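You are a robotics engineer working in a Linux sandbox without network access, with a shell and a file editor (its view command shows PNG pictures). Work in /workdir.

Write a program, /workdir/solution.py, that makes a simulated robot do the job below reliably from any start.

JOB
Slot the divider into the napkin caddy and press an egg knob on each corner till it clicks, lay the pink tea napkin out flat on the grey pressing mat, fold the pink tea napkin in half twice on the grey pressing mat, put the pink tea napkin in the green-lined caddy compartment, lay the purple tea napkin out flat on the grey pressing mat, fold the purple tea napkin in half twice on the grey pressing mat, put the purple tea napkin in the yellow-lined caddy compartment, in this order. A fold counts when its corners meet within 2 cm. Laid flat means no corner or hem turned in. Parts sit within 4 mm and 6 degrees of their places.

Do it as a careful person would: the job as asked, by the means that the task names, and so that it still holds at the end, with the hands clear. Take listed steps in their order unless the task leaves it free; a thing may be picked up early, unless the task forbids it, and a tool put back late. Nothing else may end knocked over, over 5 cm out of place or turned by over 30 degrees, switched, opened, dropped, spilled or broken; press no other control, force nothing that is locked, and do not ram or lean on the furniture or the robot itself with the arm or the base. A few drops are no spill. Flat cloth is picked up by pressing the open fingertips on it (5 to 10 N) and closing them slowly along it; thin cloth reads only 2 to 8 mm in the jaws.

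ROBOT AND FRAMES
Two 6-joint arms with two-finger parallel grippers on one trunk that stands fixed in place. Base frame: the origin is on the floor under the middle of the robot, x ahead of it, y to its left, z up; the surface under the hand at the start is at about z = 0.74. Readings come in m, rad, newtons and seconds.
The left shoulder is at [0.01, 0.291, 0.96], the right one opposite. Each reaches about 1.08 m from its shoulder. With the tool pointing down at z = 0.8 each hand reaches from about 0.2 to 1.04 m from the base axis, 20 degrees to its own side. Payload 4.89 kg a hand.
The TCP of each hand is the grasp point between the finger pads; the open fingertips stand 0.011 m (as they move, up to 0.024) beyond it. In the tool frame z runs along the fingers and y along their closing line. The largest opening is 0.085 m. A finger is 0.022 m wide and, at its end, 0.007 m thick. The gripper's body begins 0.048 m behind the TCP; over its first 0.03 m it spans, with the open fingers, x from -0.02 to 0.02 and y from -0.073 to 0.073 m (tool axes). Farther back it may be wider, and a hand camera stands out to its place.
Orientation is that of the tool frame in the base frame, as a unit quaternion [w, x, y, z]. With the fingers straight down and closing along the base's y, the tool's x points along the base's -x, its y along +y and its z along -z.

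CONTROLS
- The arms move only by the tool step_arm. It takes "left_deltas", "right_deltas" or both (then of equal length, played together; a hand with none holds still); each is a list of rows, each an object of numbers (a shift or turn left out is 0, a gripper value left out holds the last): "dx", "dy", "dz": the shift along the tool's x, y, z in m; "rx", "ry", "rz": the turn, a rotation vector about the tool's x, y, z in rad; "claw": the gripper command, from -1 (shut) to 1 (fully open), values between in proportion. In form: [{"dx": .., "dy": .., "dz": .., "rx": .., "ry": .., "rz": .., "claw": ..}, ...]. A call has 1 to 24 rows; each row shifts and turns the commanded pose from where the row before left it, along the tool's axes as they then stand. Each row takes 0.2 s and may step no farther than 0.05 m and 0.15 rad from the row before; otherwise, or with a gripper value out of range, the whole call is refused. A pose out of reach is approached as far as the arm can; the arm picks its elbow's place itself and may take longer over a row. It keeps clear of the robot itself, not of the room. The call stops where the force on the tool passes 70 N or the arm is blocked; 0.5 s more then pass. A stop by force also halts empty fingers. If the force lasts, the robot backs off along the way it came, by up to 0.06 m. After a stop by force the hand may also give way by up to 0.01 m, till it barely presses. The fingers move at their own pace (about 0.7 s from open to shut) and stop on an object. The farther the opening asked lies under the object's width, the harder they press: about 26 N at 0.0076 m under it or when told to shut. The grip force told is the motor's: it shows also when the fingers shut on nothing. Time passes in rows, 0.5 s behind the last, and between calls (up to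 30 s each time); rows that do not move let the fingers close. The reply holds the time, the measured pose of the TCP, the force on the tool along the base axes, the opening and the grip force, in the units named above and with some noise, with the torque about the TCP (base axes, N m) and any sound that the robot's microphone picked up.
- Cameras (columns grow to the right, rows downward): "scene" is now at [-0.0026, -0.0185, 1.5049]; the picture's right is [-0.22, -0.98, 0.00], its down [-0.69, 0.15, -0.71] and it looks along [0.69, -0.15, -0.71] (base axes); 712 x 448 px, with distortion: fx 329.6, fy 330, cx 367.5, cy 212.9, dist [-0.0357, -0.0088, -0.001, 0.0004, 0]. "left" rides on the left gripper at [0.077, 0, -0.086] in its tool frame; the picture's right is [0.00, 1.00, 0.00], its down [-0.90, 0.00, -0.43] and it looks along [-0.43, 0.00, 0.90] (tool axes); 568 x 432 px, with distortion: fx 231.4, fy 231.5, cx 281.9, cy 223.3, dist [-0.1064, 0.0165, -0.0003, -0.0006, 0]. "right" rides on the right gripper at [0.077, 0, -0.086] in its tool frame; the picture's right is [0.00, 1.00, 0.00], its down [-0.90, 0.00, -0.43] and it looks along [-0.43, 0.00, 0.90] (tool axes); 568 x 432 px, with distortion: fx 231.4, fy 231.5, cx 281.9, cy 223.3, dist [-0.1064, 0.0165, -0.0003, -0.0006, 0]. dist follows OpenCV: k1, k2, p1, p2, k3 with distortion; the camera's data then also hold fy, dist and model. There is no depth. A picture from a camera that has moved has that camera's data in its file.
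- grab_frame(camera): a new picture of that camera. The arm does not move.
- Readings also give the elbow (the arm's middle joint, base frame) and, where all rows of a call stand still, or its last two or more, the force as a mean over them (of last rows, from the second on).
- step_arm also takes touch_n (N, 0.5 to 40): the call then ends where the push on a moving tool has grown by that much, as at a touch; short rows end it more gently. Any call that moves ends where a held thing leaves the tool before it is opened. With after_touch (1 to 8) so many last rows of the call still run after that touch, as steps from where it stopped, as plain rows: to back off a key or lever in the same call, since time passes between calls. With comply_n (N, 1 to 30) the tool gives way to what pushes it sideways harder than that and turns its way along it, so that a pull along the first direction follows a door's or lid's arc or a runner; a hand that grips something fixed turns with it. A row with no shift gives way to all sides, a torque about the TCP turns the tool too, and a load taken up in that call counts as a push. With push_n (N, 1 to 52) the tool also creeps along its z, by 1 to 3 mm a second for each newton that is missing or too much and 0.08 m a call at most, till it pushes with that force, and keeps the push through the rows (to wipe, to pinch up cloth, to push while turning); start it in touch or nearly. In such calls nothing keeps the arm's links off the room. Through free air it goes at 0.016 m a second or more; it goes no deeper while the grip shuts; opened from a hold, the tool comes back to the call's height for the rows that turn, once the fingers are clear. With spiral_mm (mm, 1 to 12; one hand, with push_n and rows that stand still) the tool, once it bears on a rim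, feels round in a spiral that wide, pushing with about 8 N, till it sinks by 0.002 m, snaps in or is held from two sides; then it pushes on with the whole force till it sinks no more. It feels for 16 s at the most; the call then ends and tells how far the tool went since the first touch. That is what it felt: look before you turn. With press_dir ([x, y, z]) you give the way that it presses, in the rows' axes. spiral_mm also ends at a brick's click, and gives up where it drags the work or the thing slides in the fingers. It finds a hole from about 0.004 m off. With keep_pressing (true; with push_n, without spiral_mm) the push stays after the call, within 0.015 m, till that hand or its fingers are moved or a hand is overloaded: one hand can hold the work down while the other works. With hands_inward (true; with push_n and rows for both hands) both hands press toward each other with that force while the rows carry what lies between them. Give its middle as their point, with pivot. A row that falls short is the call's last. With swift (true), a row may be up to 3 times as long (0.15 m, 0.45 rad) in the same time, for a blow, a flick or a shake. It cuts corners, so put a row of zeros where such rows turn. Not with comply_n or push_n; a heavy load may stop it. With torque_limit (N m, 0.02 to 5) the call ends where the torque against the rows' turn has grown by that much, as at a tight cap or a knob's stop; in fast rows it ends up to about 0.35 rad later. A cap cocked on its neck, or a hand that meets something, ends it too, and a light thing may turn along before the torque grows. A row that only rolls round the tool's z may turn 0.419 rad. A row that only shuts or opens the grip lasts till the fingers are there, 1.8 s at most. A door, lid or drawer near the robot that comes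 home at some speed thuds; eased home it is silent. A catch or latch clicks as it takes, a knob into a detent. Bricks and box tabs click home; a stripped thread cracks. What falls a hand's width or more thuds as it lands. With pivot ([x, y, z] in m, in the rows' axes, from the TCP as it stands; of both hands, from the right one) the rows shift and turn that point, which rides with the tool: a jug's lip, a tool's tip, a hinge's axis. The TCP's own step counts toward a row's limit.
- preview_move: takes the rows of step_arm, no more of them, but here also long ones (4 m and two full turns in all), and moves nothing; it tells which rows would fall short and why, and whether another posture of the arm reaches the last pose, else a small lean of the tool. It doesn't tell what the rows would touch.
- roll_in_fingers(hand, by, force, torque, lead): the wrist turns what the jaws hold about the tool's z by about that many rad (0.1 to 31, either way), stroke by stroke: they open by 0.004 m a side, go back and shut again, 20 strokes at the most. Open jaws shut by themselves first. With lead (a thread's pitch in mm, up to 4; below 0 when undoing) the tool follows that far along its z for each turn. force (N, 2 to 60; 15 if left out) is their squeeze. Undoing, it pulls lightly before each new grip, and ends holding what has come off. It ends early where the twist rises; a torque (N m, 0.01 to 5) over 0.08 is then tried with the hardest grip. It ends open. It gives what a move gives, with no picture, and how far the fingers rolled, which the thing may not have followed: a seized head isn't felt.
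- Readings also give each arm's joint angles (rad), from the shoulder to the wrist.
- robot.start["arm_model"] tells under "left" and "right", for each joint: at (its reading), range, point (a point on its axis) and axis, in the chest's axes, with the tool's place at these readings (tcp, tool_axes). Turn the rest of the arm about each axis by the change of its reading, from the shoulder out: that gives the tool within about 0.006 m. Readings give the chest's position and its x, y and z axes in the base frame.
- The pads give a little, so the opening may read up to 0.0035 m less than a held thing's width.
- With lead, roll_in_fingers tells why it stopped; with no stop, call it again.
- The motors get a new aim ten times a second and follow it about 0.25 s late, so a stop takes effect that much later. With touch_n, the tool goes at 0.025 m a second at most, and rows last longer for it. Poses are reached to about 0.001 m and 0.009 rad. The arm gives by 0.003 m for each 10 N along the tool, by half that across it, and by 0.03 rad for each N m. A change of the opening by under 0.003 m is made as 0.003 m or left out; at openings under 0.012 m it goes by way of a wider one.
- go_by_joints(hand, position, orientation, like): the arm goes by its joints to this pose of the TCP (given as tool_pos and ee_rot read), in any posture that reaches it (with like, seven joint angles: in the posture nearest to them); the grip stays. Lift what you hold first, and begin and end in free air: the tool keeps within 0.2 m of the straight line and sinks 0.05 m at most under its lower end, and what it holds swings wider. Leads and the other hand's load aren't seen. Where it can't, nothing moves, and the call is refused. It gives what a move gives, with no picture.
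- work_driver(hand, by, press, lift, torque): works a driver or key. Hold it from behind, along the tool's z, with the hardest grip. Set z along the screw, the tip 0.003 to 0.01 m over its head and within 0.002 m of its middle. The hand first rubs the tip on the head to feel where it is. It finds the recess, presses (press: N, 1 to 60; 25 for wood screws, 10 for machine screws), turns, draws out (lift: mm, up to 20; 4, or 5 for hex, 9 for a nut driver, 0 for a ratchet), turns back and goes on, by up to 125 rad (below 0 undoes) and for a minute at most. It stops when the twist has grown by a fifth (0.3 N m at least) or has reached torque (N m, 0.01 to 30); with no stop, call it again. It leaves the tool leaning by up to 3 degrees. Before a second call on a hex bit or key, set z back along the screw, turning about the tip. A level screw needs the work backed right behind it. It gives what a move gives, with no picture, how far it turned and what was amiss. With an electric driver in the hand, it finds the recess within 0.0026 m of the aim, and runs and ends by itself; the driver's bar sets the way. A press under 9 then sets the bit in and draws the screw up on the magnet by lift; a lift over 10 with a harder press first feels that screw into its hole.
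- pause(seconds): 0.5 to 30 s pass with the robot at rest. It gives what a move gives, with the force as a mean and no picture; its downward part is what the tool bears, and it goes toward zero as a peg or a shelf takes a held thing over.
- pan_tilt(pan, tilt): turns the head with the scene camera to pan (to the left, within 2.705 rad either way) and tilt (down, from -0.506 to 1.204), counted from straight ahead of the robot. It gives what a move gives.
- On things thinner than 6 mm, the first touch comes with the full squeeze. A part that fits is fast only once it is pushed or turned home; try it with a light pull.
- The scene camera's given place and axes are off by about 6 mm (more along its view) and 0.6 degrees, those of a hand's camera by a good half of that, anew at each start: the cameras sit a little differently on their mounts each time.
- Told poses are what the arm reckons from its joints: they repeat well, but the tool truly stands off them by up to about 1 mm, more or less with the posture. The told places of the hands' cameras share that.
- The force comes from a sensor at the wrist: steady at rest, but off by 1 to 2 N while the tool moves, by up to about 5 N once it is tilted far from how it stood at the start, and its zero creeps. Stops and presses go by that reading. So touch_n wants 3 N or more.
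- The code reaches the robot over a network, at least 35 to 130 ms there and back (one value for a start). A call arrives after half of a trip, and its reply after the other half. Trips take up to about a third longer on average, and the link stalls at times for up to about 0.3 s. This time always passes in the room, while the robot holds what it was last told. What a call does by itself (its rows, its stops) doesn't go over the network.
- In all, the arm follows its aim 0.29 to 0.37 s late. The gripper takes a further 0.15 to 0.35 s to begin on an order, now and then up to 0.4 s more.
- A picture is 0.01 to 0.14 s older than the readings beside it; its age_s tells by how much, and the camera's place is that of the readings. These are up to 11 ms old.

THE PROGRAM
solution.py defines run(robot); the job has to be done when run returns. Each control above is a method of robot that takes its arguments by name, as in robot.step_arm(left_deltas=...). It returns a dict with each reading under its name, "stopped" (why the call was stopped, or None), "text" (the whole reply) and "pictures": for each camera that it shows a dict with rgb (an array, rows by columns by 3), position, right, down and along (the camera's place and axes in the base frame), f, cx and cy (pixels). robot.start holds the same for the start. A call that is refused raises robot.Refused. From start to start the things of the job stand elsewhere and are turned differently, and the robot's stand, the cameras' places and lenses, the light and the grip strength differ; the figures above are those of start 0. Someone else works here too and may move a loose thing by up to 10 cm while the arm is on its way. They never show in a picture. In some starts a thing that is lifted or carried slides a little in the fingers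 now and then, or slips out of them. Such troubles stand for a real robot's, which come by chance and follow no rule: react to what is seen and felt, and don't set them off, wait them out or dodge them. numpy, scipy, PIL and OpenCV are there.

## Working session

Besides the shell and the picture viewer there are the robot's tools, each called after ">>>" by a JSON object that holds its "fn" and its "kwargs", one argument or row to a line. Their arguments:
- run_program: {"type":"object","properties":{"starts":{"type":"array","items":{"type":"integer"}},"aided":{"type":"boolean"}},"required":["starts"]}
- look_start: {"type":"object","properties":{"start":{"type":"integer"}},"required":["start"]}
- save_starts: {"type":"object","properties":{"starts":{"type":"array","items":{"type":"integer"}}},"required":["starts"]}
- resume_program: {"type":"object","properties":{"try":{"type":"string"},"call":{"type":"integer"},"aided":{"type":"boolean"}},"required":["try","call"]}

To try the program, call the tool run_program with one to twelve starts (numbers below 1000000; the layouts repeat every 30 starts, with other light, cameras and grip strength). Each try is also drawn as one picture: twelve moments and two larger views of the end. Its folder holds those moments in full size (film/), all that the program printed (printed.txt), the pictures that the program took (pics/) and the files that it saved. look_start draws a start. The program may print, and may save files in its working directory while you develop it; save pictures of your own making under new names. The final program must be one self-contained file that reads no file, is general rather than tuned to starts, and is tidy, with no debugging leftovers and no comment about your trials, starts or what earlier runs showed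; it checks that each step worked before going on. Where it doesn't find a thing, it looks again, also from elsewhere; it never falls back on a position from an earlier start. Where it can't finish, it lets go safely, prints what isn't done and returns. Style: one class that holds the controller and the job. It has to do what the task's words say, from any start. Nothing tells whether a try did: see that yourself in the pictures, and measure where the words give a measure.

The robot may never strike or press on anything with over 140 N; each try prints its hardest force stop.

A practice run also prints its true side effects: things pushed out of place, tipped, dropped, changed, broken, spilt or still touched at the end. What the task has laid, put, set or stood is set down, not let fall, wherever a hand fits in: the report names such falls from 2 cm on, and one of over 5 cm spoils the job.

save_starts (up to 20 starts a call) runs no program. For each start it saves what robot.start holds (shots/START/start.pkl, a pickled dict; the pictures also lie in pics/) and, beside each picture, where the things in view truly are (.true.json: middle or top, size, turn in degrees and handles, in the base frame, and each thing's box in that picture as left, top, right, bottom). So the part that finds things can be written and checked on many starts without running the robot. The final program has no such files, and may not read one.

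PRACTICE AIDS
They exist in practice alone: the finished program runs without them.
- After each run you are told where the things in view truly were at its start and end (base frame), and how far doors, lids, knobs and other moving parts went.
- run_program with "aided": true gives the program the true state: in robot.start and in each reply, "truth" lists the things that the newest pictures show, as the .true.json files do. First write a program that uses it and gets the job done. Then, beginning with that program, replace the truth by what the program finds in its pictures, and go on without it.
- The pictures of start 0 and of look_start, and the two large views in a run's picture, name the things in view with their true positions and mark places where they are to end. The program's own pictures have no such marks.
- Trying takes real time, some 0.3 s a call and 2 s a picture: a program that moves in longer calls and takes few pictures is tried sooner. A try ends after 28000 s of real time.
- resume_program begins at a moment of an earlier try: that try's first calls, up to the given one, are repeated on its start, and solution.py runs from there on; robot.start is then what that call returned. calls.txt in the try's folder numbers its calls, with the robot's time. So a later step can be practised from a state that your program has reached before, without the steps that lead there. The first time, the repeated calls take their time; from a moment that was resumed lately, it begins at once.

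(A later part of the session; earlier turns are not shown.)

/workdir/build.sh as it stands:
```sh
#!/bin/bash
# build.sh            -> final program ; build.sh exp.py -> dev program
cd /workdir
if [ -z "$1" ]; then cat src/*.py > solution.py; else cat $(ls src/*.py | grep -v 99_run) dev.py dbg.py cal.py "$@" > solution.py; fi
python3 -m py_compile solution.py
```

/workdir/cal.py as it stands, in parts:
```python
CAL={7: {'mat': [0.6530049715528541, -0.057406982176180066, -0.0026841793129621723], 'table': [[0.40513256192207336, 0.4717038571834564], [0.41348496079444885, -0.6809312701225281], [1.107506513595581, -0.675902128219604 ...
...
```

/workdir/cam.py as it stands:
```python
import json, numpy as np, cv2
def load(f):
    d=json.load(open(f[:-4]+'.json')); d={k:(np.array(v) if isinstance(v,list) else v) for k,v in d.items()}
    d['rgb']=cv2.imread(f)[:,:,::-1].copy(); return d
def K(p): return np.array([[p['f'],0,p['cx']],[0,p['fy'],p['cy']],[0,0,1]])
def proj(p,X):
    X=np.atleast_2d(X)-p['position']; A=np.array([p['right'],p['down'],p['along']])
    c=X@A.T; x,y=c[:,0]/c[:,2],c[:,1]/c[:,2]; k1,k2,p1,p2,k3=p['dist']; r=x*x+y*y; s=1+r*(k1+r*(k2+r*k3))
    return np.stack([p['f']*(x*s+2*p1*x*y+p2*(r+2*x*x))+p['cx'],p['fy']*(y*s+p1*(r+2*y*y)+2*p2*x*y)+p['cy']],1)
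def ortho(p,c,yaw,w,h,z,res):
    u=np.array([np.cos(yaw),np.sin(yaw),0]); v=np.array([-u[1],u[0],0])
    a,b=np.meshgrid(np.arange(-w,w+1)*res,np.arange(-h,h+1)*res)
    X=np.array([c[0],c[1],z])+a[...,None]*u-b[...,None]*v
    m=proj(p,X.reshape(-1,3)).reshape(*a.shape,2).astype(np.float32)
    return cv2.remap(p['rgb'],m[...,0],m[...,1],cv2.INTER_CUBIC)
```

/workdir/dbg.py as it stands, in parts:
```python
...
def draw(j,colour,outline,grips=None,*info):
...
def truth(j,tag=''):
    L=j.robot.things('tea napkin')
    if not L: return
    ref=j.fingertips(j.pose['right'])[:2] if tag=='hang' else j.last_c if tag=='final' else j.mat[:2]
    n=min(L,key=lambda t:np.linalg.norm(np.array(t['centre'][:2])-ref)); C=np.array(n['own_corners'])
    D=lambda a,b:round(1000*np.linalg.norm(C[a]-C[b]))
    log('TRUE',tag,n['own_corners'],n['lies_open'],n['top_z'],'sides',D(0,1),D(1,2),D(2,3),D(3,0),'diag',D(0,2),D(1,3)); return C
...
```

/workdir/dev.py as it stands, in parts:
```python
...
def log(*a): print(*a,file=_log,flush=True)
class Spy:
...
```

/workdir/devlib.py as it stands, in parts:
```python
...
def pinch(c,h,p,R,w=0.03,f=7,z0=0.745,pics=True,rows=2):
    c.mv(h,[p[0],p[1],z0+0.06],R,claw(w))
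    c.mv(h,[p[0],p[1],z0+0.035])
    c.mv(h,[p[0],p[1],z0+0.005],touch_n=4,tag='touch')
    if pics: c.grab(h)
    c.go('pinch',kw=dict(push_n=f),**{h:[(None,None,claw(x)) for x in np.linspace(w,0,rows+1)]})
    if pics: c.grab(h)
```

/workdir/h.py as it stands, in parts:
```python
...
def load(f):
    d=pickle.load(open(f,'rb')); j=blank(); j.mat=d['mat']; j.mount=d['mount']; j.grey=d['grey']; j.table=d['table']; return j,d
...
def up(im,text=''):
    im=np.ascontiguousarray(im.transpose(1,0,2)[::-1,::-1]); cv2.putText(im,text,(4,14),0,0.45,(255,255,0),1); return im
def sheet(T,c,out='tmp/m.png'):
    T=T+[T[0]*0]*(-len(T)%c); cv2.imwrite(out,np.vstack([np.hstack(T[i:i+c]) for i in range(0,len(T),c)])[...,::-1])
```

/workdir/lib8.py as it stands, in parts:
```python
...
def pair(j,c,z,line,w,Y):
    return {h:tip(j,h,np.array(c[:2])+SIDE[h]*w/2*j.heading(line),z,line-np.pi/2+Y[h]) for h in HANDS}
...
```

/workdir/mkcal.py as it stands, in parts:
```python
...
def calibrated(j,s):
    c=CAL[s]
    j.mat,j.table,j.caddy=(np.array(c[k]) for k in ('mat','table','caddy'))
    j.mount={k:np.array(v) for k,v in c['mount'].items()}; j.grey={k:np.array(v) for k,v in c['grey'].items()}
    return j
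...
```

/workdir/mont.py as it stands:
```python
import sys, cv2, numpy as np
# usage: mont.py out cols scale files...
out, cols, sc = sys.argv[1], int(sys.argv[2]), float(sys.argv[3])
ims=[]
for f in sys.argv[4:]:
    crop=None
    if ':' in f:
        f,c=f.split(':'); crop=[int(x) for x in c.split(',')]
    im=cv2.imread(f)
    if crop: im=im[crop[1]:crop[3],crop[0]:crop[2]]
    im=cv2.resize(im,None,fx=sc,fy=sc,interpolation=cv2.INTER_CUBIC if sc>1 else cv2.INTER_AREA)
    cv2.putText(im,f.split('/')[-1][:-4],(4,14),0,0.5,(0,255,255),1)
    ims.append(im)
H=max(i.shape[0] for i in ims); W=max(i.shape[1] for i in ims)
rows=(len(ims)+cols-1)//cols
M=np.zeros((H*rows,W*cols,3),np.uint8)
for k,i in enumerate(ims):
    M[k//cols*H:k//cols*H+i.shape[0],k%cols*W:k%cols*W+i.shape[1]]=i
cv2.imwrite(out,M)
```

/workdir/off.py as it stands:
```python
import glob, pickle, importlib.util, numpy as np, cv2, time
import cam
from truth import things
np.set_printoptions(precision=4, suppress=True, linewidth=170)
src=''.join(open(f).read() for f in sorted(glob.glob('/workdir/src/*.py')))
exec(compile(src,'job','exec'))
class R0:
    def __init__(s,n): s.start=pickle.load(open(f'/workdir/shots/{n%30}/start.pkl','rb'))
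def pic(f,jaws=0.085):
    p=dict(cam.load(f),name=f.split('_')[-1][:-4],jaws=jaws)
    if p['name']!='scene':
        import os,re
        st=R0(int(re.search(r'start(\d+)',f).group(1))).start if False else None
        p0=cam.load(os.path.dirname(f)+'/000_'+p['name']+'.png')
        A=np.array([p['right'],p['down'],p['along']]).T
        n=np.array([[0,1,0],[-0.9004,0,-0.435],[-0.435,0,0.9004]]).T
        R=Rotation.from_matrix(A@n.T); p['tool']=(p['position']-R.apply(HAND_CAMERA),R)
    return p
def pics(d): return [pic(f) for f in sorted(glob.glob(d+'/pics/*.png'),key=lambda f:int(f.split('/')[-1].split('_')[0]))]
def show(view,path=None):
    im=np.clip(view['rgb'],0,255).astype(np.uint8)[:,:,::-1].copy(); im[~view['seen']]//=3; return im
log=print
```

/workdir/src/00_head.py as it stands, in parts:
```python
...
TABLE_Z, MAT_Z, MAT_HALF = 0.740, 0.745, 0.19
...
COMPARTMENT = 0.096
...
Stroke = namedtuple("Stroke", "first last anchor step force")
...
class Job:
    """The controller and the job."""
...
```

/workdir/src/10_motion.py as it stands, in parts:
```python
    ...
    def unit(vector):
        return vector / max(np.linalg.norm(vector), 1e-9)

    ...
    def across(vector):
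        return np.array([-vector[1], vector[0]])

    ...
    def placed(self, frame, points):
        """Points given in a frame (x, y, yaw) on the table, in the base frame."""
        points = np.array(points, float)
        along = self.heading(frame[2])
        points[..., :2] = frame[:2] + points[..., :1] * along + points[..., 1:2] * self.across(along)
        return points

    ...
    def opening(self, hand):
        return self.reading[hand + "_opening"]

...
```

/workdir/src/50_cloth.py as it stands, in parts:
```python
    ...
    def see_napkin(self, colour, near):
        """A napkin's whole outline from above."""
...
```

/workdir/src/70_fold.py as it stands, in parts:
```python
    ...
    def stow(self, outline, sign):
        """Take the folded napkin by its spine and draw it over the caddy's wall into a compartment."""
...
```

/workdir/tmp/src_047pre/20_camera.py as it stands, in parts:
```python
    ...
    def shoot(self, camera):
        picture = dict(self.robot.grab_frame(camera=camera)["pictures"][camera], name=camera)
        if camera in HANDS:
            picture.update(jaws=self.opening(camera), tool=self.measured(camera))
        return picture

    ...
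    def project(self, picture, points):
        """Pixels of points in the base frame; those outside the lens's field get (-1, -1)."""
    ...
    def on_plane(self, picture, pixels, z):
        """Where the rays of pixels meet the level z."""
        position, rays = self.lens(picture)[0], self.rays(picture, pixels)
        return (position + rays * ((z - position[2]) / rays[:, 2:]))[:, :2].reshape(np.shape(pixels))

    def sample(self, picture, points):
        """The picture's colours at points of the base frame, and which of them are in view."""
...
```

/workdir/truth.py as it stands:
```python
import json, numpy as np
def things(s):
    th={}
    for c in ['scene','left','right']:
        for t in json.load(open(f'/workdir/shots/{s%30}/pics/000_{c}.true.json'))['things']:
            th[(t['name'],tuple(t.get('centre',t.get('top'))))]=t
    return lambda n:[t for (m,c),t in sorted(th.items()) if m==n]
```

```bash
cd /workdir
sed -n 258,275p runs/047_start58/log.txt | cut -c1-170; awk '$2>515 && $2<545' runs/047_start58/calls.txt | tr '\n' ';'; grep -h "^CAL" runs/047_start58/log.txt | cut -c1-300; cat mkcal.py; cat e21.py; cat fake.py | head -60
```

```text
TRUE lift [[0.6, 0.026, 0.747], [0.599, -0.224, 0.753], [0.59, -0.226, 0.755], [0.6, 0.027, 0.746]] 0.43 0.798 sides 250 9 253 1 diag 252 251
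  . t=516.6/837 n17 l 0.4705 -0.0382 0.8139 f+0.2+0.2+0.7 o3.6 g4 r 0.4702 -0.1768 0.8135 f-0.2+0.4-0.3 o2.4 g4  
  . t=519.5/857 n11 l 0.7434 -0.0388 0.7751 f-0.9-0.6+1.6 o3.6 g4 r 0.7424 -0.1765 0.7753 f+0.2+0.9+0.4 o2.8 g4  
  . t=520.8/862 n1 l 0.7432 -0.0388 0.7752 f-0.6-0.6+1.4 o14.4 g0 r 0.7424 -0.1763 0.7743 f+0.6+1.1-0.6 o14.8 g0  
  . t=521.9/865 n2 l 0.7597 -0.0279 0.8102 f-0.7-0.5+0.8 o14.4 g0 r 0.7598 -0.1872 0.8092 f+0.2+0.9-0.4 o14.8 g0  
  . t=526.4/870 n19 l 0.4608 0.5597 1.0807 f+0.3-0.1+0.0 o14.4 g0  
  . t=530.1/874 n15 r 0.8000 -0.0967 1.0718 f+0.0+0.3-0.2 o84.8 g0  
DRAW 17 pink spread 0.26 (0.26, 0.759, [[0.595, -0.173, 0.747], [0.601, -0.171, 0.746], [0.591, -0.17, 0.746], [0.591, -0.17, 0.747]]) {} ('fold2', True)
TRUE fold2 [[0.595, -0.173, 0.747], [0.601, -0.171, 0.746], [0.591, -0.17, 0.746], [0.591, -0.17, 0.747]] 0.26 0.759 sides 6 10 1 5 diag 5 10
FOUR fold2 10 [[-4.0, 1.0, 1.0], [0.0, -2.0, 1.0], [6.0, 0.0, -0.0], [-4.0, 1.0, -0.0]] {'tilt': 0.45, 'sweep': 0, 'nudge': 4.0}
  . t=533.1/877 n10 r 0.6577 -0.1580 0.8086 f+0.4+0.0+0.2 o84.8 g0  
  . t=537.3/882 n17 r 0.8275 -0.4157 0.9478 f-0.1+0.0-0.3 o84.8 g0  
GRIPS {'right': (array([ 0.7399, -0.1035]), array([ 0.9993, -0.0366], dtype=float32), 1.5342221493509154, 0.0)} None -1.1555081712342856
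  . t=541.3/886 n11 r 0.7291 -0.1029 0.8398 f+0.4-0.1-0.2 o36.0 g0  
  . t=542.8/888 n4 r 0.7296 -0.1030 0.7711 f+0.1+0.1-0.2 o36.0 g0  
  . t=544.0/894 n3 r 0.7301 -0.1028 0.7688 f+0.0-2.0+11.8 o37.2 g2 {'push_n': 10.0} 
PRESS (0.036, 0.0, -0.031, 0.003, 10.0) {'right': ([-0.05, -0.1, 0.0], [0.0, -2.0, 11.8])}
  . t=547.7/912 n15 r 0.7159 -0.1021 0.7700 f+6.7-1.8+12.9 o9.2 g30  
250 516.6 s step_arm;251 519.5 s step_arm;252 520.8 s step_arm;253 521.9 s step_arm;254 526.4 s step_arm;255 530.1 s step_arm;256 530.2 s grab_frame;257 533.1 s step_arm;258 533.2 s grab_frame;259 537.3 s step_arm;260 537.4 s grab_frame;261 541.3 s step_arm;262 542.8 s step_arm;263 544.0 s step_arm;CAL {'mat': [0.7523190209855748, -0.1076863226466932, -0.0012193158153082897], 'table': [[1.1923190209855747, 0.44431367735330685], [1.1923190209855747, -0.7056863226466932], [0.5203190209855748, -0.7056863226466932], [0.5203190209855748, 0.44431367735330685]], 'caddy': [0.8507156953435188, -0.47492
# mkcal.py -> cal.py : calibrations of assembly runs, for resumed experiments
from off import *
import sys, re, os
out={}
if os.path.exists('cal.py'): exec(open('cal.py').read()); out=CAL
for d in sys.argv[1:]:
    s=int(d.split('start')[1]); P=pics(d)[3:]; j=Job(R0(s)); j.spot_table_and_mat(P[0]); j.calibrate(P[:7])
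    fr,m=j.fit([P[11]],j.spot_caddy(P[11]),j.caddy_edges(),(0.025,0.01,0.005))
    out[s]=dict(mat=j.mat.tolist(),table=j.table.tolist(),caddy=fr.tolist(),mount={k:v.tolist() for k,v in j.mount.items()},grey={k:v.tolist() for k,v in j.grey.items()}); print(s,j.mat,fr,m,j.table.round(2).tolist())
open('cal.py','w').write('CAL='+repr(out)+'''
def calibrated(j,s):
    c=CAL[s]
    j.mat,j.table,j.caddy=(np.array(c[k]) for k in ('mat','table','caddy'))
    j.mount={k:np.array(v) for k,v in c['mount'].items()}; j.grey={k:np.array(v) for k,v in c['grey'].items()}
    return j
''')
def run(robot):
    r=Spy(robot); j=calibrated(Job(r),7); j.shoot('scene'); seed(robot)
    sq=np.vstack([np.linspace(a,b,300) for a,b in zip([[.5,-.2],[.8,-.2],[.8,.1],[.5,.1]],[[.8,-.2],[.8,.1],[.5,.1],[.5,-.2]])])
    h=sq*[.5,1]+[.25,0]; q=sq*[.5,.5]+[.25,0]
    L=[h,h,q,q]; j.locate_caddy=lambda:0; j.see_napkin=lambda c,n: L.pop(0)
    r.things=lambda n:[dict(centre=[.6,0,0],own_corners=[[.5,.1,.75],[.5,-.2,.75],[.52,-.19,.75],[.52,.11,.75]],lies_open=1,top_z=1)]
    print(j.corners_of(sq),j.flaws(sq),j.flaws(sq*[.95,1])); print([j.comb(*f) for f in j.flaws(sq*[.95,1])])
    print(j.drag(*next(j.hem_plans(sq))),j.drag(*next(j.tip_plans(sq,True))),rest(j,'pink',sq,1))
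# dry run of solution.py against an ideal arm that always returns the start pictures (catches typos)
import sys, pickle, runpy, numpy as np, os
from scipy.spatial.transform import Rotation
class Fake:
    class Refused(Exception): pass
    def __init__(s,n):
        s.start=pickle.load(open(f'/workdir/shots/{n}/start.pkl','rb')); s.L=dict(s.start); s.L['stopped']=None; s.L['text']=''
    def step_arm(s,**k):
        for h in ('left','right'):
            for row in k.get(h+'_deltas',[]):
                w,x,y,z=s.L[h+'_ee_rot']; R=Rotation.from_quat([x,y,z,w]); d=[row[a] for a in ('dx','dy','dz')]; t=[row[a] for a in ('rx','ry','rz')]
                assert np.linalg.norm(d)<=0.05 and np.linalg.norm(t)<=0.15,(d,t)
                s.L[h+'_tool_pos']=(s.L[h+'_tool_pos']+R.apply(d)).tolist(); q=(R*Rotation.from_rotvec(t)).as_quat(); s.L[h+'_ee_rot']=[q[3],*q[:3]]
                if 'claw' in row: s.L[h+'_opening']=max((row['claw']+1)/2*.085,0.002)
        return dict(s.L)
    def pause(s,**k): return dict(s.L)
    pan_tilt=pause
    def preview_move(s,**k): return dict(text="every row is in reach")
    def grab_frame(s,camera): return dict(pictures={camera:s.start['pictures']['scene']})
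os.chdir('/tmp'); runpy.run_path('/workdir/solution.py')['run'](Fake(int(sys.argv[1])))
```

```bash
cd /workdir && cat > mkres.sh <<'E'
#!/bin/bash
# mkres.sh runs/047_start58 -> res.py : calibration of that try under key 0
echo "CAL[0]=$(grep -h '^CAL' $1/log.txt | cut -c5-)" > res.py
cat >> res.py <<'F'
def variant():
    try:
        n=int(open('/workdir/tmp/counter').read()); open('/workdir/tmp/counter','w').write(str(n+1)); return n
    except Exception as e:
        print('no counter',repr(e)); return -1
F
E
chmod +x mkres.sh; ./mkres.sh runs/047_start58; echo 0 > tmp/counter
cat > e26.py <<'E'
def four(j,tag):
    C=truth(j,tag); print(tag,round(1000*max(np.linalg.norm(a-b) for a in C for b in C)),(1000*(C-C.mean(axis=0))).round().astype(int).tolist()); return C
def run(robot):
    global SPINE_PLOUGH
    r=Spy(robot); j=calibrated(Job(r),0); n=variant()
    o=j.see_napkin('pink',j.mat[:2]); draw(j,'pink',o); four(j,'before')
    SPINE_PLOUGH=[Stroke(.05,0.,-.038,.003,10.),Stroke(.05,0.,-.038,.0015,10.),Stroke(.05,0.,-.038,.003,5.),Stroke(.036,0.,-.031,.0015,6.)][n]
    _t=j.take
    def take(g,s):
        ok=_t(g,s); print(n,tuple(s),'reads',j.opening('right')); j.shoot('right'); return ok
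    j.take=take
    ok=j.stow(o,1); o=j.see_napkin('pink',j.placed(j.caddy,[COMPARTMENT,0])); draw(j,'pink',o); four(j,'final')
E
./build.sh res.py e26.py
```

```text
(no output)
```

>>> {"fn": "resume_program", "kwargs": {
  "try": "047_start58",
  "call": 254,
  "aided": true
}}

```text
start 58: the program ran to its end; ended at 557 s after 15 calls; force stops 0; side effects: none; picture: runs/049_start58/film.png
truly, at the start (base frame, m): napkin caddy middle [0.85, -0.475, 0.76], turned -68.0 degrees; caddy divider middle [0.759, -0.119, 0.771], turned -86.0 degrees; egg knob middle [0.721, 0.029, 0.76], turned -76.0 degrees; egg knob middle [0.714, -0.182, 0.76], turned -83.0 degrees; egg knob middle [0.885, -0.118, 0.76], turned 108.0 degrees; egg knob middle [0.707, -0.235, 0.76], turned 162.0 degrees; tea napkin middle [0.651, 0.235, 0.758], its own corners [[0.735, 0.304, 0.745], [0.664, 0.225, 0.741], [0.573, 0.163, 0.741], [0.657, 0.213, 0.757]], 18% lying open; grey pressing mat top [0.753, -0.108, 0.745], turned -90.0 degrees; green-lined caddy compartment top [0.761, -0.51, 0.748], turned -68.0 degrees; tea napkin middle [0.892, 0.148, 0.755], its own corners [[0.796, 0.236, 0.741], [0.839, 0.149, 0.741], [0.99, 0.09, 0.741], [0.97, 0.197, 0.741]], 29% lying open; yellow-lined caddy compartment top [0.94, -0.44, 0.748], turned -68.0 degrees
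truly, at the end (base frame, m): napkin caddy middle [0.852, -0.475, 0.76], turned -68.0 degrees; caddy divider middle [0.851, -0.474, 0.778], turned -68.0 degrees; egg knob middle [1.065, -0.481, 0.788], turned -117.0 degrees; egg knob middle [0.638, -0.469, 0.788], turned -111.0 degrees; egg knob middle [1.003, -0.325, 0.788], turned 84.0 degrees; egg knob middle [0.7, -0.625, 0.788], turned 114.0 degrees; tea napkin middle [0.759, -0.511, 0.751], its own corners [[0.67, -0.482, 0.755], [0.674, -0.466, 0.749], [0.669, -0.466, 0.75], [0.669, -0.475, 0.749]], 26% lying open; grey pressing mat top [0.753, -0.108, 0.745], turned -90.0 degrees; green-lined caddy compartment top [0.762, -0.511, 0.748], turned -68.0 degrees; tea napkin middle [0.892, 0.148, 0.755], its own corners [[0.796, 0.236, 0.741], [0.839, 0.149, 0.741], [0.99, 0.09, 0.741], [0.97, 0.197, 0.741]], 29% lying open; yellow-lined caddy compartment top [0.941, -0.44, 0.748], turned -68.0 degrees
before 10 [[0, -2, 1], [6, 0, 0], [-4, 1, 0], [-4, 1, 1]]
0 (0.05, 0.0, -0.038, 0.003, 10.0) reads 0.0096
final 18 [[0, -10, 4], [4, 6, -2], [-1, 6, -1], [-1, -3, -2]]
```

>>> {"fn": "resume_program", "kwargs": {
  "try": "047_start58",
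  "call": 254,
  "aided": true
}}

```text
start 58: the program ran to its end; ended at 557 s after 15 calls; force stops 0; side effects: none; picture: runs/050_start58/film.png
truly, at the start (base frame, m): napkin caddy middle [0.85, -0.475, 0.76], turned -68.0 degrees; caddy divider middle [0.759, -0.119, 0.771], turned -86.0 degrees; egg knob middle [0.721, 0.029, 0.76], turned -76.0 degrees; egg knob middle [0.714, -0.182, 0.76], turned -83.0 degrees; egg knob middle [0.885, -0.118, 0.76], turned 108.0 degrees; egg knob middle [0.707, -0.235, 0.76], turned 162.0 degrees; tea napkin middle [0.651, 0.235, 0.758], its own corners [[0.735, 0.304, 0.745], [0.664, 0.225, 0.741], [0.573, 0.163, 0.741], [0.657, 0.213, 0.757]], 18% lying open; grey pressing mat top [0.753, -0.108, 0.745], turned -90.0 degrees; green-lined caddy compartment top [0.761, -0.51, 0.748], turned -68.0 degrees; tea napkin middle [0.892, 0.148, 0.755], its own corners [[0.796, 0.236, 0.741], [0.839, 0.149, 0.741], [0.99, 0.09, 0.741], [0.97, 0.197, 0.741]], 29% lying open; yellow-lined caddy compartment top [0.94, -0.44, 0.748], turned -68.0 degrees
truly, at the end (base frame, m): napkin caddy middle [0.852, -0.475, 0.76], turned -68.0 degrees; caddy divider middle [0.851, -0.474, 0.778], turned -68.0 degrees; egg knob middle [1.065, -0.481, 0.788], turned -117.0 degrees; egg knob middle [0.638, -0.469, 0.788], turned -111.0 degrees; egg knob middle [1.003, -0.325, 0.788], turned 84.0 degrees; egg knob middle [0.7, -0.625, 0.788], turned 114.0 degrees; tea napkin middle [0.766, -0.515, 0.754], its own corners [[0.678, -0.478, 0.753], [0.682, -0.465, 0.749], [0.686, -0.455, 0.75], [0.686, -0.466, 0.75]], 25% lying open; grey pressing mat top [0.753, -0.108, 0.745], turned -90.0 degrees;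 green-lined caddy compartment top [0.762, -0.511, 0.748], turned -68.0 degrees; tea napkin middle [0.892, 0.148, 0.755], its own corners [[0.796, 0.236, 0.741], [0.839, 0.149, 0.741], [0.99, 0.09, 0.741], [0.97, 0.197, 0.741]], 29% lying open; yellow-lined caddy compartment top [0.941, -0.44, 0.748], turned -68.0 degrees
before 10 [[0, -2, 1], [6, 0, 0], [-4, 1, 0], [-4, 1, 1]]
1 (0.05, 0.0, -0.038, 0.0015, 10.0) reads 0.0028
final 25 [[-5, -12, 3], [-1, 1, -1], [3, 11, 0], [3, 0, 0]]
```

>>> {"fn": "resume_program", "kwargs": {
  "try": "047_start58",
  "call": 254,
  "aided": true
}}

```text
start 58: the program ran to its end; ended at 557 s after 15 calls; force stops 0; side effects: none; picture: runs/051_start58/film.png
truly, at the start (base frame, m): napkin caddy middle [0.85, -0.475, 0.76], turned -68.0 degrees; caddy divider middle [0.759, -0.119, 0.771], turned -86.0 degrees; egg knob middle [0.721, 0.029, 0.76], turned -76.0 degrees; egg knob middle [0.714, -0.182, 0.76], turned -83.0 degrees; egg knob middle [0.885, -0.118, 0.76], turned 108.0 degrees; egg knob middle [0.707, -0.235, 0.76], turned 162.0 degrees; tea napkin middle [0.651, 0.235, 0.758], its own corners [[0.735, 0.304, 0.745], [0.664, 0.225, 0.741], [0.573, 0.163, 0.741], [0.657, 0.213, 0.757]], 18% lying open; grey pressing mat top [0.753, -0.108, 0.745], turned -90.0 degrees; green-lined caddy compartment top [0.761, -0.51, 0.748], turned -68.0 degrees; tea napkin middle [0.892, 0.148, 0.755], its own corners [[0.796, 0.236, 0.741], [0.839, 0.149, 0.741], [0.99, 0.09, 0.741], [0.97, 0.197, 0.741]], 29% lying open; yellow-lined caddy compartment top [0.94, -0.44, 0.748], turned -68.0 degrees
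truly, at the end (base frame, m): napkin caddy middle [0.852, -0.475, 0.76], turned -68.0 degrees; caddy divider middle [0.851, -0.474, 0.778], turned -68.0 degrees; egg knob middle [1.065, -0.481, 0.788], turned -117.0 degrees; egg knob middle [0.638, -0.469, 0.788], turned -111.0 degrees; egg knob middle [1.003, -0.325, 0.788], turned 84.0 degrees; egg knob middle [0.7, -0.625, 0.788], turned 114.0 degrees; tea napkin middle [0.762, -0.512, 0.751], its own corners [[0.673, -0.484, 0.756], [0.676, -0.467, 0.749], [0.672, -0.467, 0.75], [0.671, -0.476, 0.749]], 26% lying open; grey pressing mat top [0.753, -0.108, 0.745], turned -90.0 degrees; green-lined caddy compartment top [0.762, -0.511, 0.748], turned -68.0 degrees; tea napkin middle [0.892, 0.148, 0.755], its own corners [[0.796, 0.236, 0.741], [0.839, 0.149, 0.741], [0.99, 0.09, 0.741], [0.97, 0.197, 0.741]], 29% lying open; yellow-lined caddy compartment top [0.941, -0.44, 0.748], turned -68.0 degrees
before 10 [[0, -2, 1], [6, 0, 0], [-4, 1, 0], [-4, 1, 1]]
2 (0.05, 0.0, -0.038, 0.003, 5.0) reads 0.0092
final 19 [[0, -10, 5], [3, 7, -2], [-1, 7, -1], [-2, -2, -2]]
```

>>> {"fn": "resume_program", "kwargs": {
  "try": "047_start58",
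  "call": 254,
  "aided": true
}}

```text
start 58: the program ran to its end; ended at 555 s after 15 calls; force stops 0; side effects: none; picture: runs/052_start58/film.png
truly, at the start (base frame, m): napkin caddy middle [0.85, -0.475, 0.76], turned -68.0 degrees; caddy divider middle [0.759, -0.119, 0.771], turned -86.0 degrees; egg knob middle [0.721, 0.029, 0.76], turned -76.0 degrees; egg knob middle [0.714, -0.182, 0.76], turned -83.0 degrees; egg knob middle [0.885, -0.118, 0.76], turned 108.0 degrees; egg knob middle [0.707, -0.235, 0.76], turned 162.0 degrees; tea napkin middle [0.651, 0.235, 0.758], its own corners [[0.735, 0.304, 0.745], [0.664, 0.225, 0.741], [0.573, 0.163, 0.741], [0.657, 0.213, 0.757]], 18% lying open; grey pressing mat top [0.753, -0.108, 0.745], turned -90.0 degrees; green-lined caddy compartment top [0.761, -0.51, 0.748], turned -68.0 degrees; tea napkin middle [0.892, 0.148, 0.755], its own corners [[0.796, 0.236, 0.741], [0.839, 0.149, 0.741], [0.99, 0.09, 0.741], [0.97, 0.197, 0.741]], 29% lying open; yellow-lined caddy compartment top [0.94, -0.44, 0.748], turned -68.0 degrees
truly, at the end (base frame, m): napkin caddy middle [0.852, -0.475, 0.76], turned -68.0 degrees; caddy divider middle [0.851, -0.474, 0.778], turned -68.0 degrees; egg knob middle [1.065, -0.481, 0.788], turned -117.0 degrees; egg knob middle [0.638, -0.469, 0.788], turned -111.0 degrees; egg knob middle [1.003, -0.325, 0.788], turned 84.0 degrees; egg knob middle [0.7, -0.625, 0.788], turned 114.0 degrees; tea napkin middle [0.756, -0.485, 0.76], its own corners [[0.666, -0.497, 0.749], [0.68, -0.477, 0.748], [0.731, -0.373, 0.741], [0.738, -0.373, 0.743]], 29% lying open; grey pressing mat top [0.753, -0.108, 0.745], turned -90.0 degrees;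 green-lined caddy compartment top [0.762, -0.511, 0.748], turned -68.0 degrees; tea napkin middle [0.892, 0.148, 0.755], its own corners [[0.796, 0.236, 0.741], [0.839, 0.149, 0.741], [0.99, 0.09, 0.741], [0.97, 0.197, 0.741]], 29% lying open; yellow-lined caddy compartment top [0.941, -0.44, 0.748], turned -68.0 degrees
before 10 [[0, -2, 1], [6, 0, 0], [-4, 1, 0], [-4, 1, 1]]
3 (0.036, 0.0, -0.031, 0.0015, 6.0) reads 0.0084
final 144 [[-38, -67, 4], [-24, -47, 3], [27, 57, -4], [34, 57, -2]]
```

```bash
cd /workdir; ls runs/049_start58/pics; F=""; for r in 049 050 051 052; do F="$F $(ls runs/${r}_start58/pics/*right.png | sed -n 2p):120,130,440,432"; done; for r in 049 050 051 052; do F="$F runs/${r}_start58/d02.png:30,30,350,332"; done; python3 mont.py tmp/m.png 4 1.2 $F
```

```text
300_right.json
300_right.png
306_right.json
306_right.png
309_scene.json
309_scene.png
314_right.json
314_right.png
```

View /workdir/tmp/m.png

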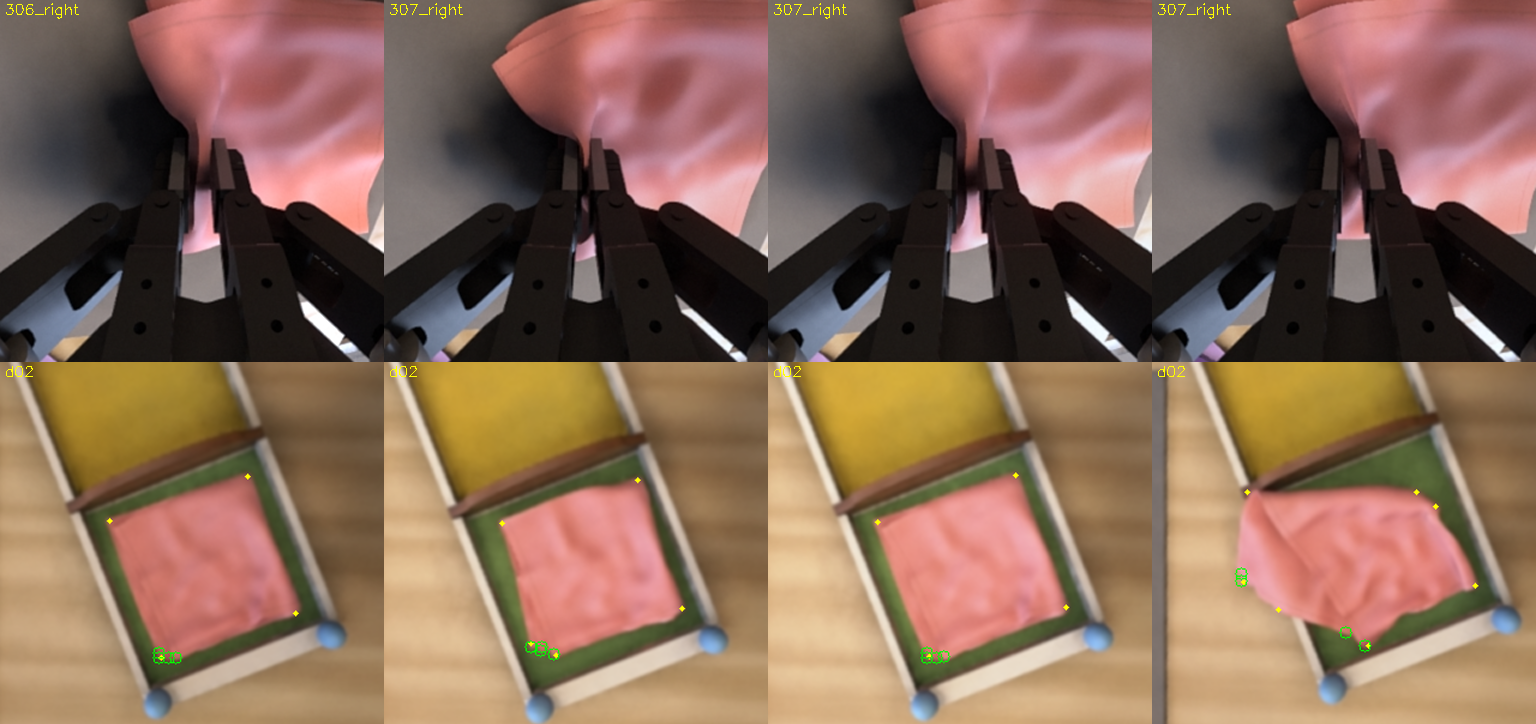

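```bash
cd /workdir && ls -ld --time-style=full-iso runs/04[9]_* runs/05*; tail -n 3 runs/05[0-2]_start58/log.txt | grep "t=" | cut -c1-40; grep "t=" runs/050_start58/log.txt | cut -c1-100
```

```text
drwxr-xr-x 4 agent agent 4096 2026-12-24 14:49:13.495233271 +0000 runs/049_start58
drwxr-xr-x 4 agent agent 4096 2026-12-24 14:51:11.483227972 +0000 runs/050_start58
drwxr-xr-x 4 agent agent 4096 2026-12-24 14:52:38.931224045 +0000 runs/051_start58
drwxr-xr-x 4 agent agent 4096 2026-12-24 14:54:25.267219270 +0000 runs/052_start58
  . t=556.5/56 n9 r 0.8212 -0.5300 1.071
  . t=557.0/55 n9 r 0.8227 -0.5293 1.070
  . t=555.1/70 n9 r 0.8229 -0.5299 1.070
  . t=530.1/2 n15 r 0.8004 -0.0961 1.0722 f+0.3+0.0-0.3 o84.8 g0  
  . t=534.4/5 n13 r 0.7272 -0.1034 0.8370 f+0.0+0.1+0.1 o50.0 g0  
  . t=535.8/6 n4 r 0.7270 -0.1035 0.7695 f-0.1+0.1+0.1 o50.0 g0  
  . t=537.1/9 n3 r 0.7275 -0.1031 0.7666 f-0.4+1.1+12.4 o50.8 g3 {'push_n': 10.0} 
  . t=542.4/24 n23 r 0.7063 -0.1033 0.7706 f+6.3+0.1+12.4 o2.8 g10  
  . t=543.7/28 n3 r 0.7024 -0.1030 0.7808 f+0.7+0.2-0.8 o2.8 g10  
  . t=548.1/40 n18 r 0.7109 -0.3848 0.9408 f-0.2+0.7-0.2 o2.8 g10  
  . t=551.6/50 n14 r 0.7771 -0.5518 0.7902 f+0.0+0.1-0.2 o2.8 g10  
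  . t=552.9/53 n1 r 0.7773 -0.5516 0.7896 f+0.3+0.2-0.2 o14.8 g0  
  . t=554.0/55 n2 r 0.7768 -0.5514 0.8296 f+0.0-0.3-0.8 o14.8 g0  
  . t=556.5/56 n9 r 0.8212 -0.5300 1.0715 f-0.3+0.5-0.8 o85.2 g0  
```

```bash
cd /workdir
cat > t25.py <<'E'
from h import *
T=[]
F=[f for f in sorted(glob.glob('runs/047_*/c*.pkl'))]
for f in F:
    j,d=load(f)
    if not d['tag'].startswith(('fold1_0','fold2')): continue
    steps=np.arange(-120,121)*.0005; x,y=np.meshgrid(d['place'][0]+steps,d['place'][1]+steps)
    rgb,seen=j.sample(d['pic'],np.stack([x,y,0*x+MAT_Z+.002],-1))
    L=np.log(rgb.sum(-1)+12)
    a=cv2.GaussianBlur(L,(0,0),.8,sigmaY=5); b=cv2.GaussianBlur(L,(0,0),5,sigmaY=.8)
    ra=np.minimum(np.roll(a,3,1),np.roll(a,-3,1))-a; rb=np.minimum(np.roll(b,3,0),np.roll(b,-3,0))-b
    im=np.clip(np.stack([ra,rb,0*ra],-1)*8000,0,255).astype(np.uint8)
    for p in d['nap']['own_corners']: cv2.circle(im,tuple(np.round((np.array(p[:2])-d['place'][:2])/.0005+120).astype(int).tolist()),3,(255,255,255),1)
    T.append(up(im,f[14:-4]+' '+d['tag']))
sheet(T,8)
E
python3 t25.py
```

```text
(no output)
```

View /workdir/tmp/m.png

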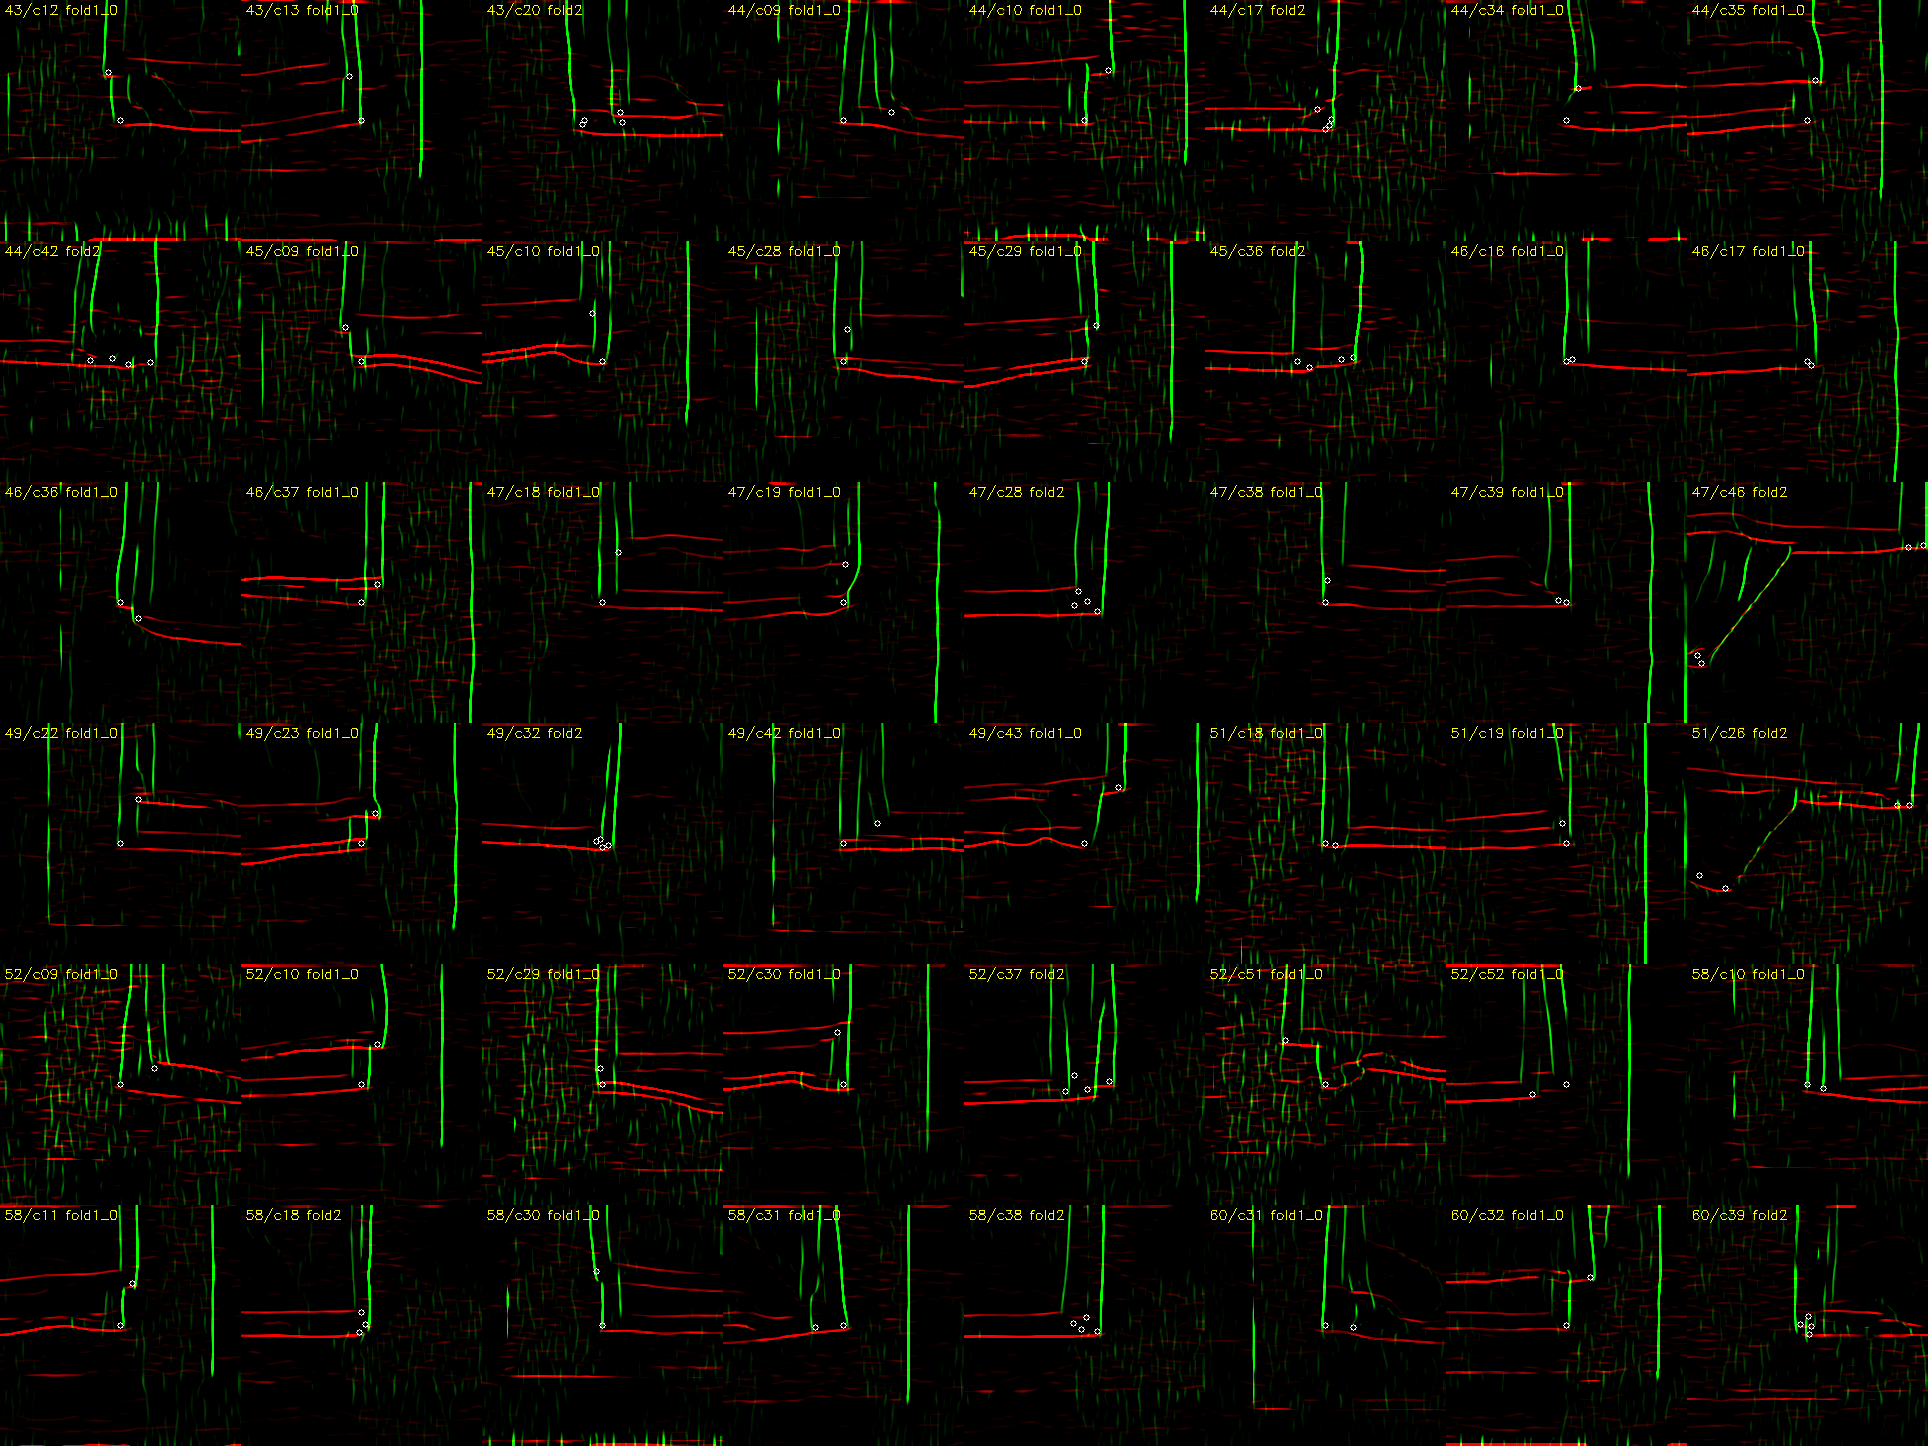

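```bash
cd /workdir && cat > t26.py <<'E'
from h import *
STITCH=.008
def stitch(self, picture, start, along, inward, cap=.005, thr=.5, length=.05):
    runs, offsets = np.arange(0.0, length, 0.0005), np.arange(-0.002, 0.046, 0.0005)
    best=np.zeros(len(offsets)); arg=best.copy()
    for slope in np.linspace(-0.24, 0.24, 33):
        points = start + runs[:, None, None] * (along + slope * inward) + offsets[:, None] * inward
        rgb, seen = self.sample(picture, np.concatenate([points, np.full(points.shape[:2] + (1,), MAT_Z + 0.002)], axis=-1))
        light = cv2.GaussianBlur(np.log(rgb.sum(axis=-1) + 12), (0, 0), 0.8, sigmaY=5.0)
        dip = np.minimum(np.roll(light, 3, axis=1), np.roll(light, -3, axis=1)) - light
        score = np.clip(dip / cap, -1, 1).mean(axis=0)
        arg=np.where(score>best,slope,arg); best=np.maximum(best,score)
    best[:3]=best[-3:]=0
    peaks=[i for i in range(3,len(best)-3) if best[i]==best[max(i-5,0):i+6].max()]
    return [(offsets[i],best[i],arg[i]) for i in peaks if best[i]>.2]
if __name__=='__main__':
  rows=[]
  for f in sorted(glob.glob('runs/047_*/c*.pkl')):
    j,d=load(f)
    if not d['tag'].startswith('fold1_'): continue
    C=np.array(d['nap']['own_corners']); P=j.on_plane(d['pic'],j.project(d['pic'],C),MAT_Z+.002); k=np.argsort(np.linalg.norm(C[:,:2]-d['place'],axis=1))
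    if np.linalg.norm(C[k[0],:2]-C[k[1],:2])<.006: pass
    b,t=P[k[0]],P[k[1]]; side=j.unit(C[k[2:],:2].mean(0)-C[k[:2],:2].mean(0)); ahead=j.across(side); ahead*=np.sign(ahead[0])
    o=b+min((t-b)@ahead,0)*ahead+min((t-b)@side,0)*side; ta,ts=(t-o)@ahead,(t-o)@side
    A=stitch(j,d['pic'],o+(ts+.015)*side,side,ahead); S=stitch(j,d['pic'],o+(ta+.015)*ahead,ahead,side)
    fm=lambda L,t:' '.join('%+.0f:%.2f'%(1000*(a-t),s) for a,s,_ in L if a-t>3e-3)
    print(f[14:-4],'%-40s'%fm(A,ta),'|',fm(S,ts))
E
python3 t26.py
```

```text
43/c12 +6:1.00 +6:1.00                          | +9:1.00 +16:0.23 +20:0.20
43/c13 +5:0.94                                  | +11:0.59
43/c14 +7:0.99                                  | +9:1.00
43/c15 +5:1.00 +6:1.00 +30:0.21                 | +9:1.00
44/c09 +20:0.49                                 | 
44/c10 +4:1.00 +4:1.00 +5:1.00                  | +22:0.32
44/c11 +17:0.32                                 | 
44/c12 +5:1.00 +6:1.00 +13:0.20 +32:0.22        | +11:0.44 +15:0.36 +19:0.24
44/c34                                          | +3:0.33 +8:0.48
44/c35 +8:0.69 +19:0.58                         | 
44/c36 +24:0.48                                 | +5:0.75
44/c37 +8:0.26 +20:0.72                         | 
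45/c09 +5:0.89                                  | +8:0.60
45/c10 +6:1.00 +6:1.00 +7:1.00                  | +5:1.00 +6:1.00 +6:1.00
45/c11 +4:0.60                                  | +8:0.72
45/c12 +5:1.00 +12:0.29 +16:0.33 +28:0.22       | +5:1.00 +5:1.00
45/c28 +7:0.51 +26:0.21                         | +7:1.00 +7:1.00
45/c29                                          | +9:1.00
45/c30 +6:1.00 +6:1.00 +7:1.00                  | +6:1.00 +7:1.00 +7:1.00
45/c31 +4:1.00 +4:1.00 +5:1.00 +32:0.24         | +9:1.00 +9:1.00
46/c16 +5:0.97 +19:0.59                         | +7:1.00 +8:1.00
46/c17 +8:0.99 +20:0.93                         | +8:0.91
46/c18 +4:0.72 +17:0.44                         | +7:1.00 +8:1.00
46/c19 +7:0.80 +18:0.79                         | 
46/c36                                          | +4:1.00 +5:1.00 +5:1.00
46/c37                                          | +8:1.00 +8:1.00
46/c38                                          | +4:1.00 +5:1.00 +5:1.00
46/c39                                          | +7:1.00 +7:1.00 +8:1.00
47/c18 +8:0.81                                  | +6:1.00 +7:1.00
47/c19 +7:0.94                                  | +6:0.91
47/c20 +7:1.00 +7:1.00                          | +5:1.00 +6:1.00
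47/c21 +5:0.51                                  | +6:0.89
47/c22 +7:1.00                                  | +5:1.00
47/c23 +4:0.60                                  | +8:0.52
47/c38 +7:0.88                                  | +7:1.00 +8:1.00 +8:1.00
47/c39 +6:0.35 +12:0.52 +22:0.88                | +4:0.70
47/c40 +7:1.00                                  | +6:1.00 +7:1.00
47/c41 +11:0.51 +21:0.73                        | +5:0.42
49/c22 +3:0.95                                  | +7:1.00 +7:1.00 +8:1.00
49/c23 +5:1.00                                  | +7:1.00
49/c24                                          | +6:1.00 +7:1.00
49/c25 +6:1.00                                  | +9:0.66
49/c26                                          | +5:1.00 +6:1.00
49/c27 +5:1.00                                  | 
49/c42 +5:0.99                                  | +3:1.00
49/c43                                          | +6:0.80
49/c44 +6:0.91                                  | 
49/c45                                          | +5:0.25
51/c18 +9:1.00 +9:1.00                          | +7:0.97 +26:0.28
51/c19 +5:1.00 +5:1.00 +6:1.00 +12:0.26         | +41:0.22
51/c20 +8:0.94                                  | +7:1.00 +8:1.00 +8:1.00 +32:0.25
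51/c21 +5:1.00 +6:1.00 +6:1.00                  | 
52/c09 +29:0.32                                 | +4:1.00 +4:1.00 +5:1.00
52/c10 +6:0.87                                  | 
52/c11                                          | +5:1.00 +5:1.00 +6:1.00 +17:0.58
52/c12 +7:1.00                                  | +5:1.00 +5:1.00 +23:0.26
52/c13 +29:0.34                                 | +4:1.00 +5:1.00 +5:1.00 +19:0.28 +24:0.20 +33:0.33
52/c14 +4:0.74                                  | +4:0.94
52/c29 +7:1.00 +8:1.00                          | +4:0.73 +8:1.00 +32:0.43 +36:0.24 +44:0.37
52/c30                                          | 
52/c31 +8:1.00 +8:1.00                          | +7:1.00 +8:1.00 +8:1.00
52/c32                                          | +3:1.00
52/c51 +6:0.99                                  | +8:1.00 +8:1.00 +9:1.00 +19:0.33 +24:0.68
52/c52 +5:1.00 +6:1.00 +40:0.21                 | +5:1.00
52/c53 +5:1.00 +6:1.00                          | +11:0.82
52/c54 +6:1.00 +6:1.00                          | +4:1.00 +4:1.00
58/c10 +5:1.00 +5:1.00 +24:0.45                 | +7:1.00 +8:1.00 +8:1.00
58/c11 +5:1.00 +5:1.00                          | +5:1.00 +6:1.00
58/c12 +6:0.74                                  | +8:1.00 +8:1.00 +9:1.00
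58/c13 +4:1.00 +5:1.00 +5:1.00                  | +5:0.81
58/c30                                          | +5:1.00 +6:1.00 +27:0.21
58/c31 +6:0.42 +9:0.41 +19:0.29                 | +6:0.88
58/c32 +3:1.00                                  | +6:1.00 +6:1.00
58/c33 +11:0.28                                 | +5:0.39
60/c31                                          | +8:0.69
60/c32                                          | +9:0.48
60/c33                                          | +7:0.83
60/c34 +5:0.84                                  | 
```

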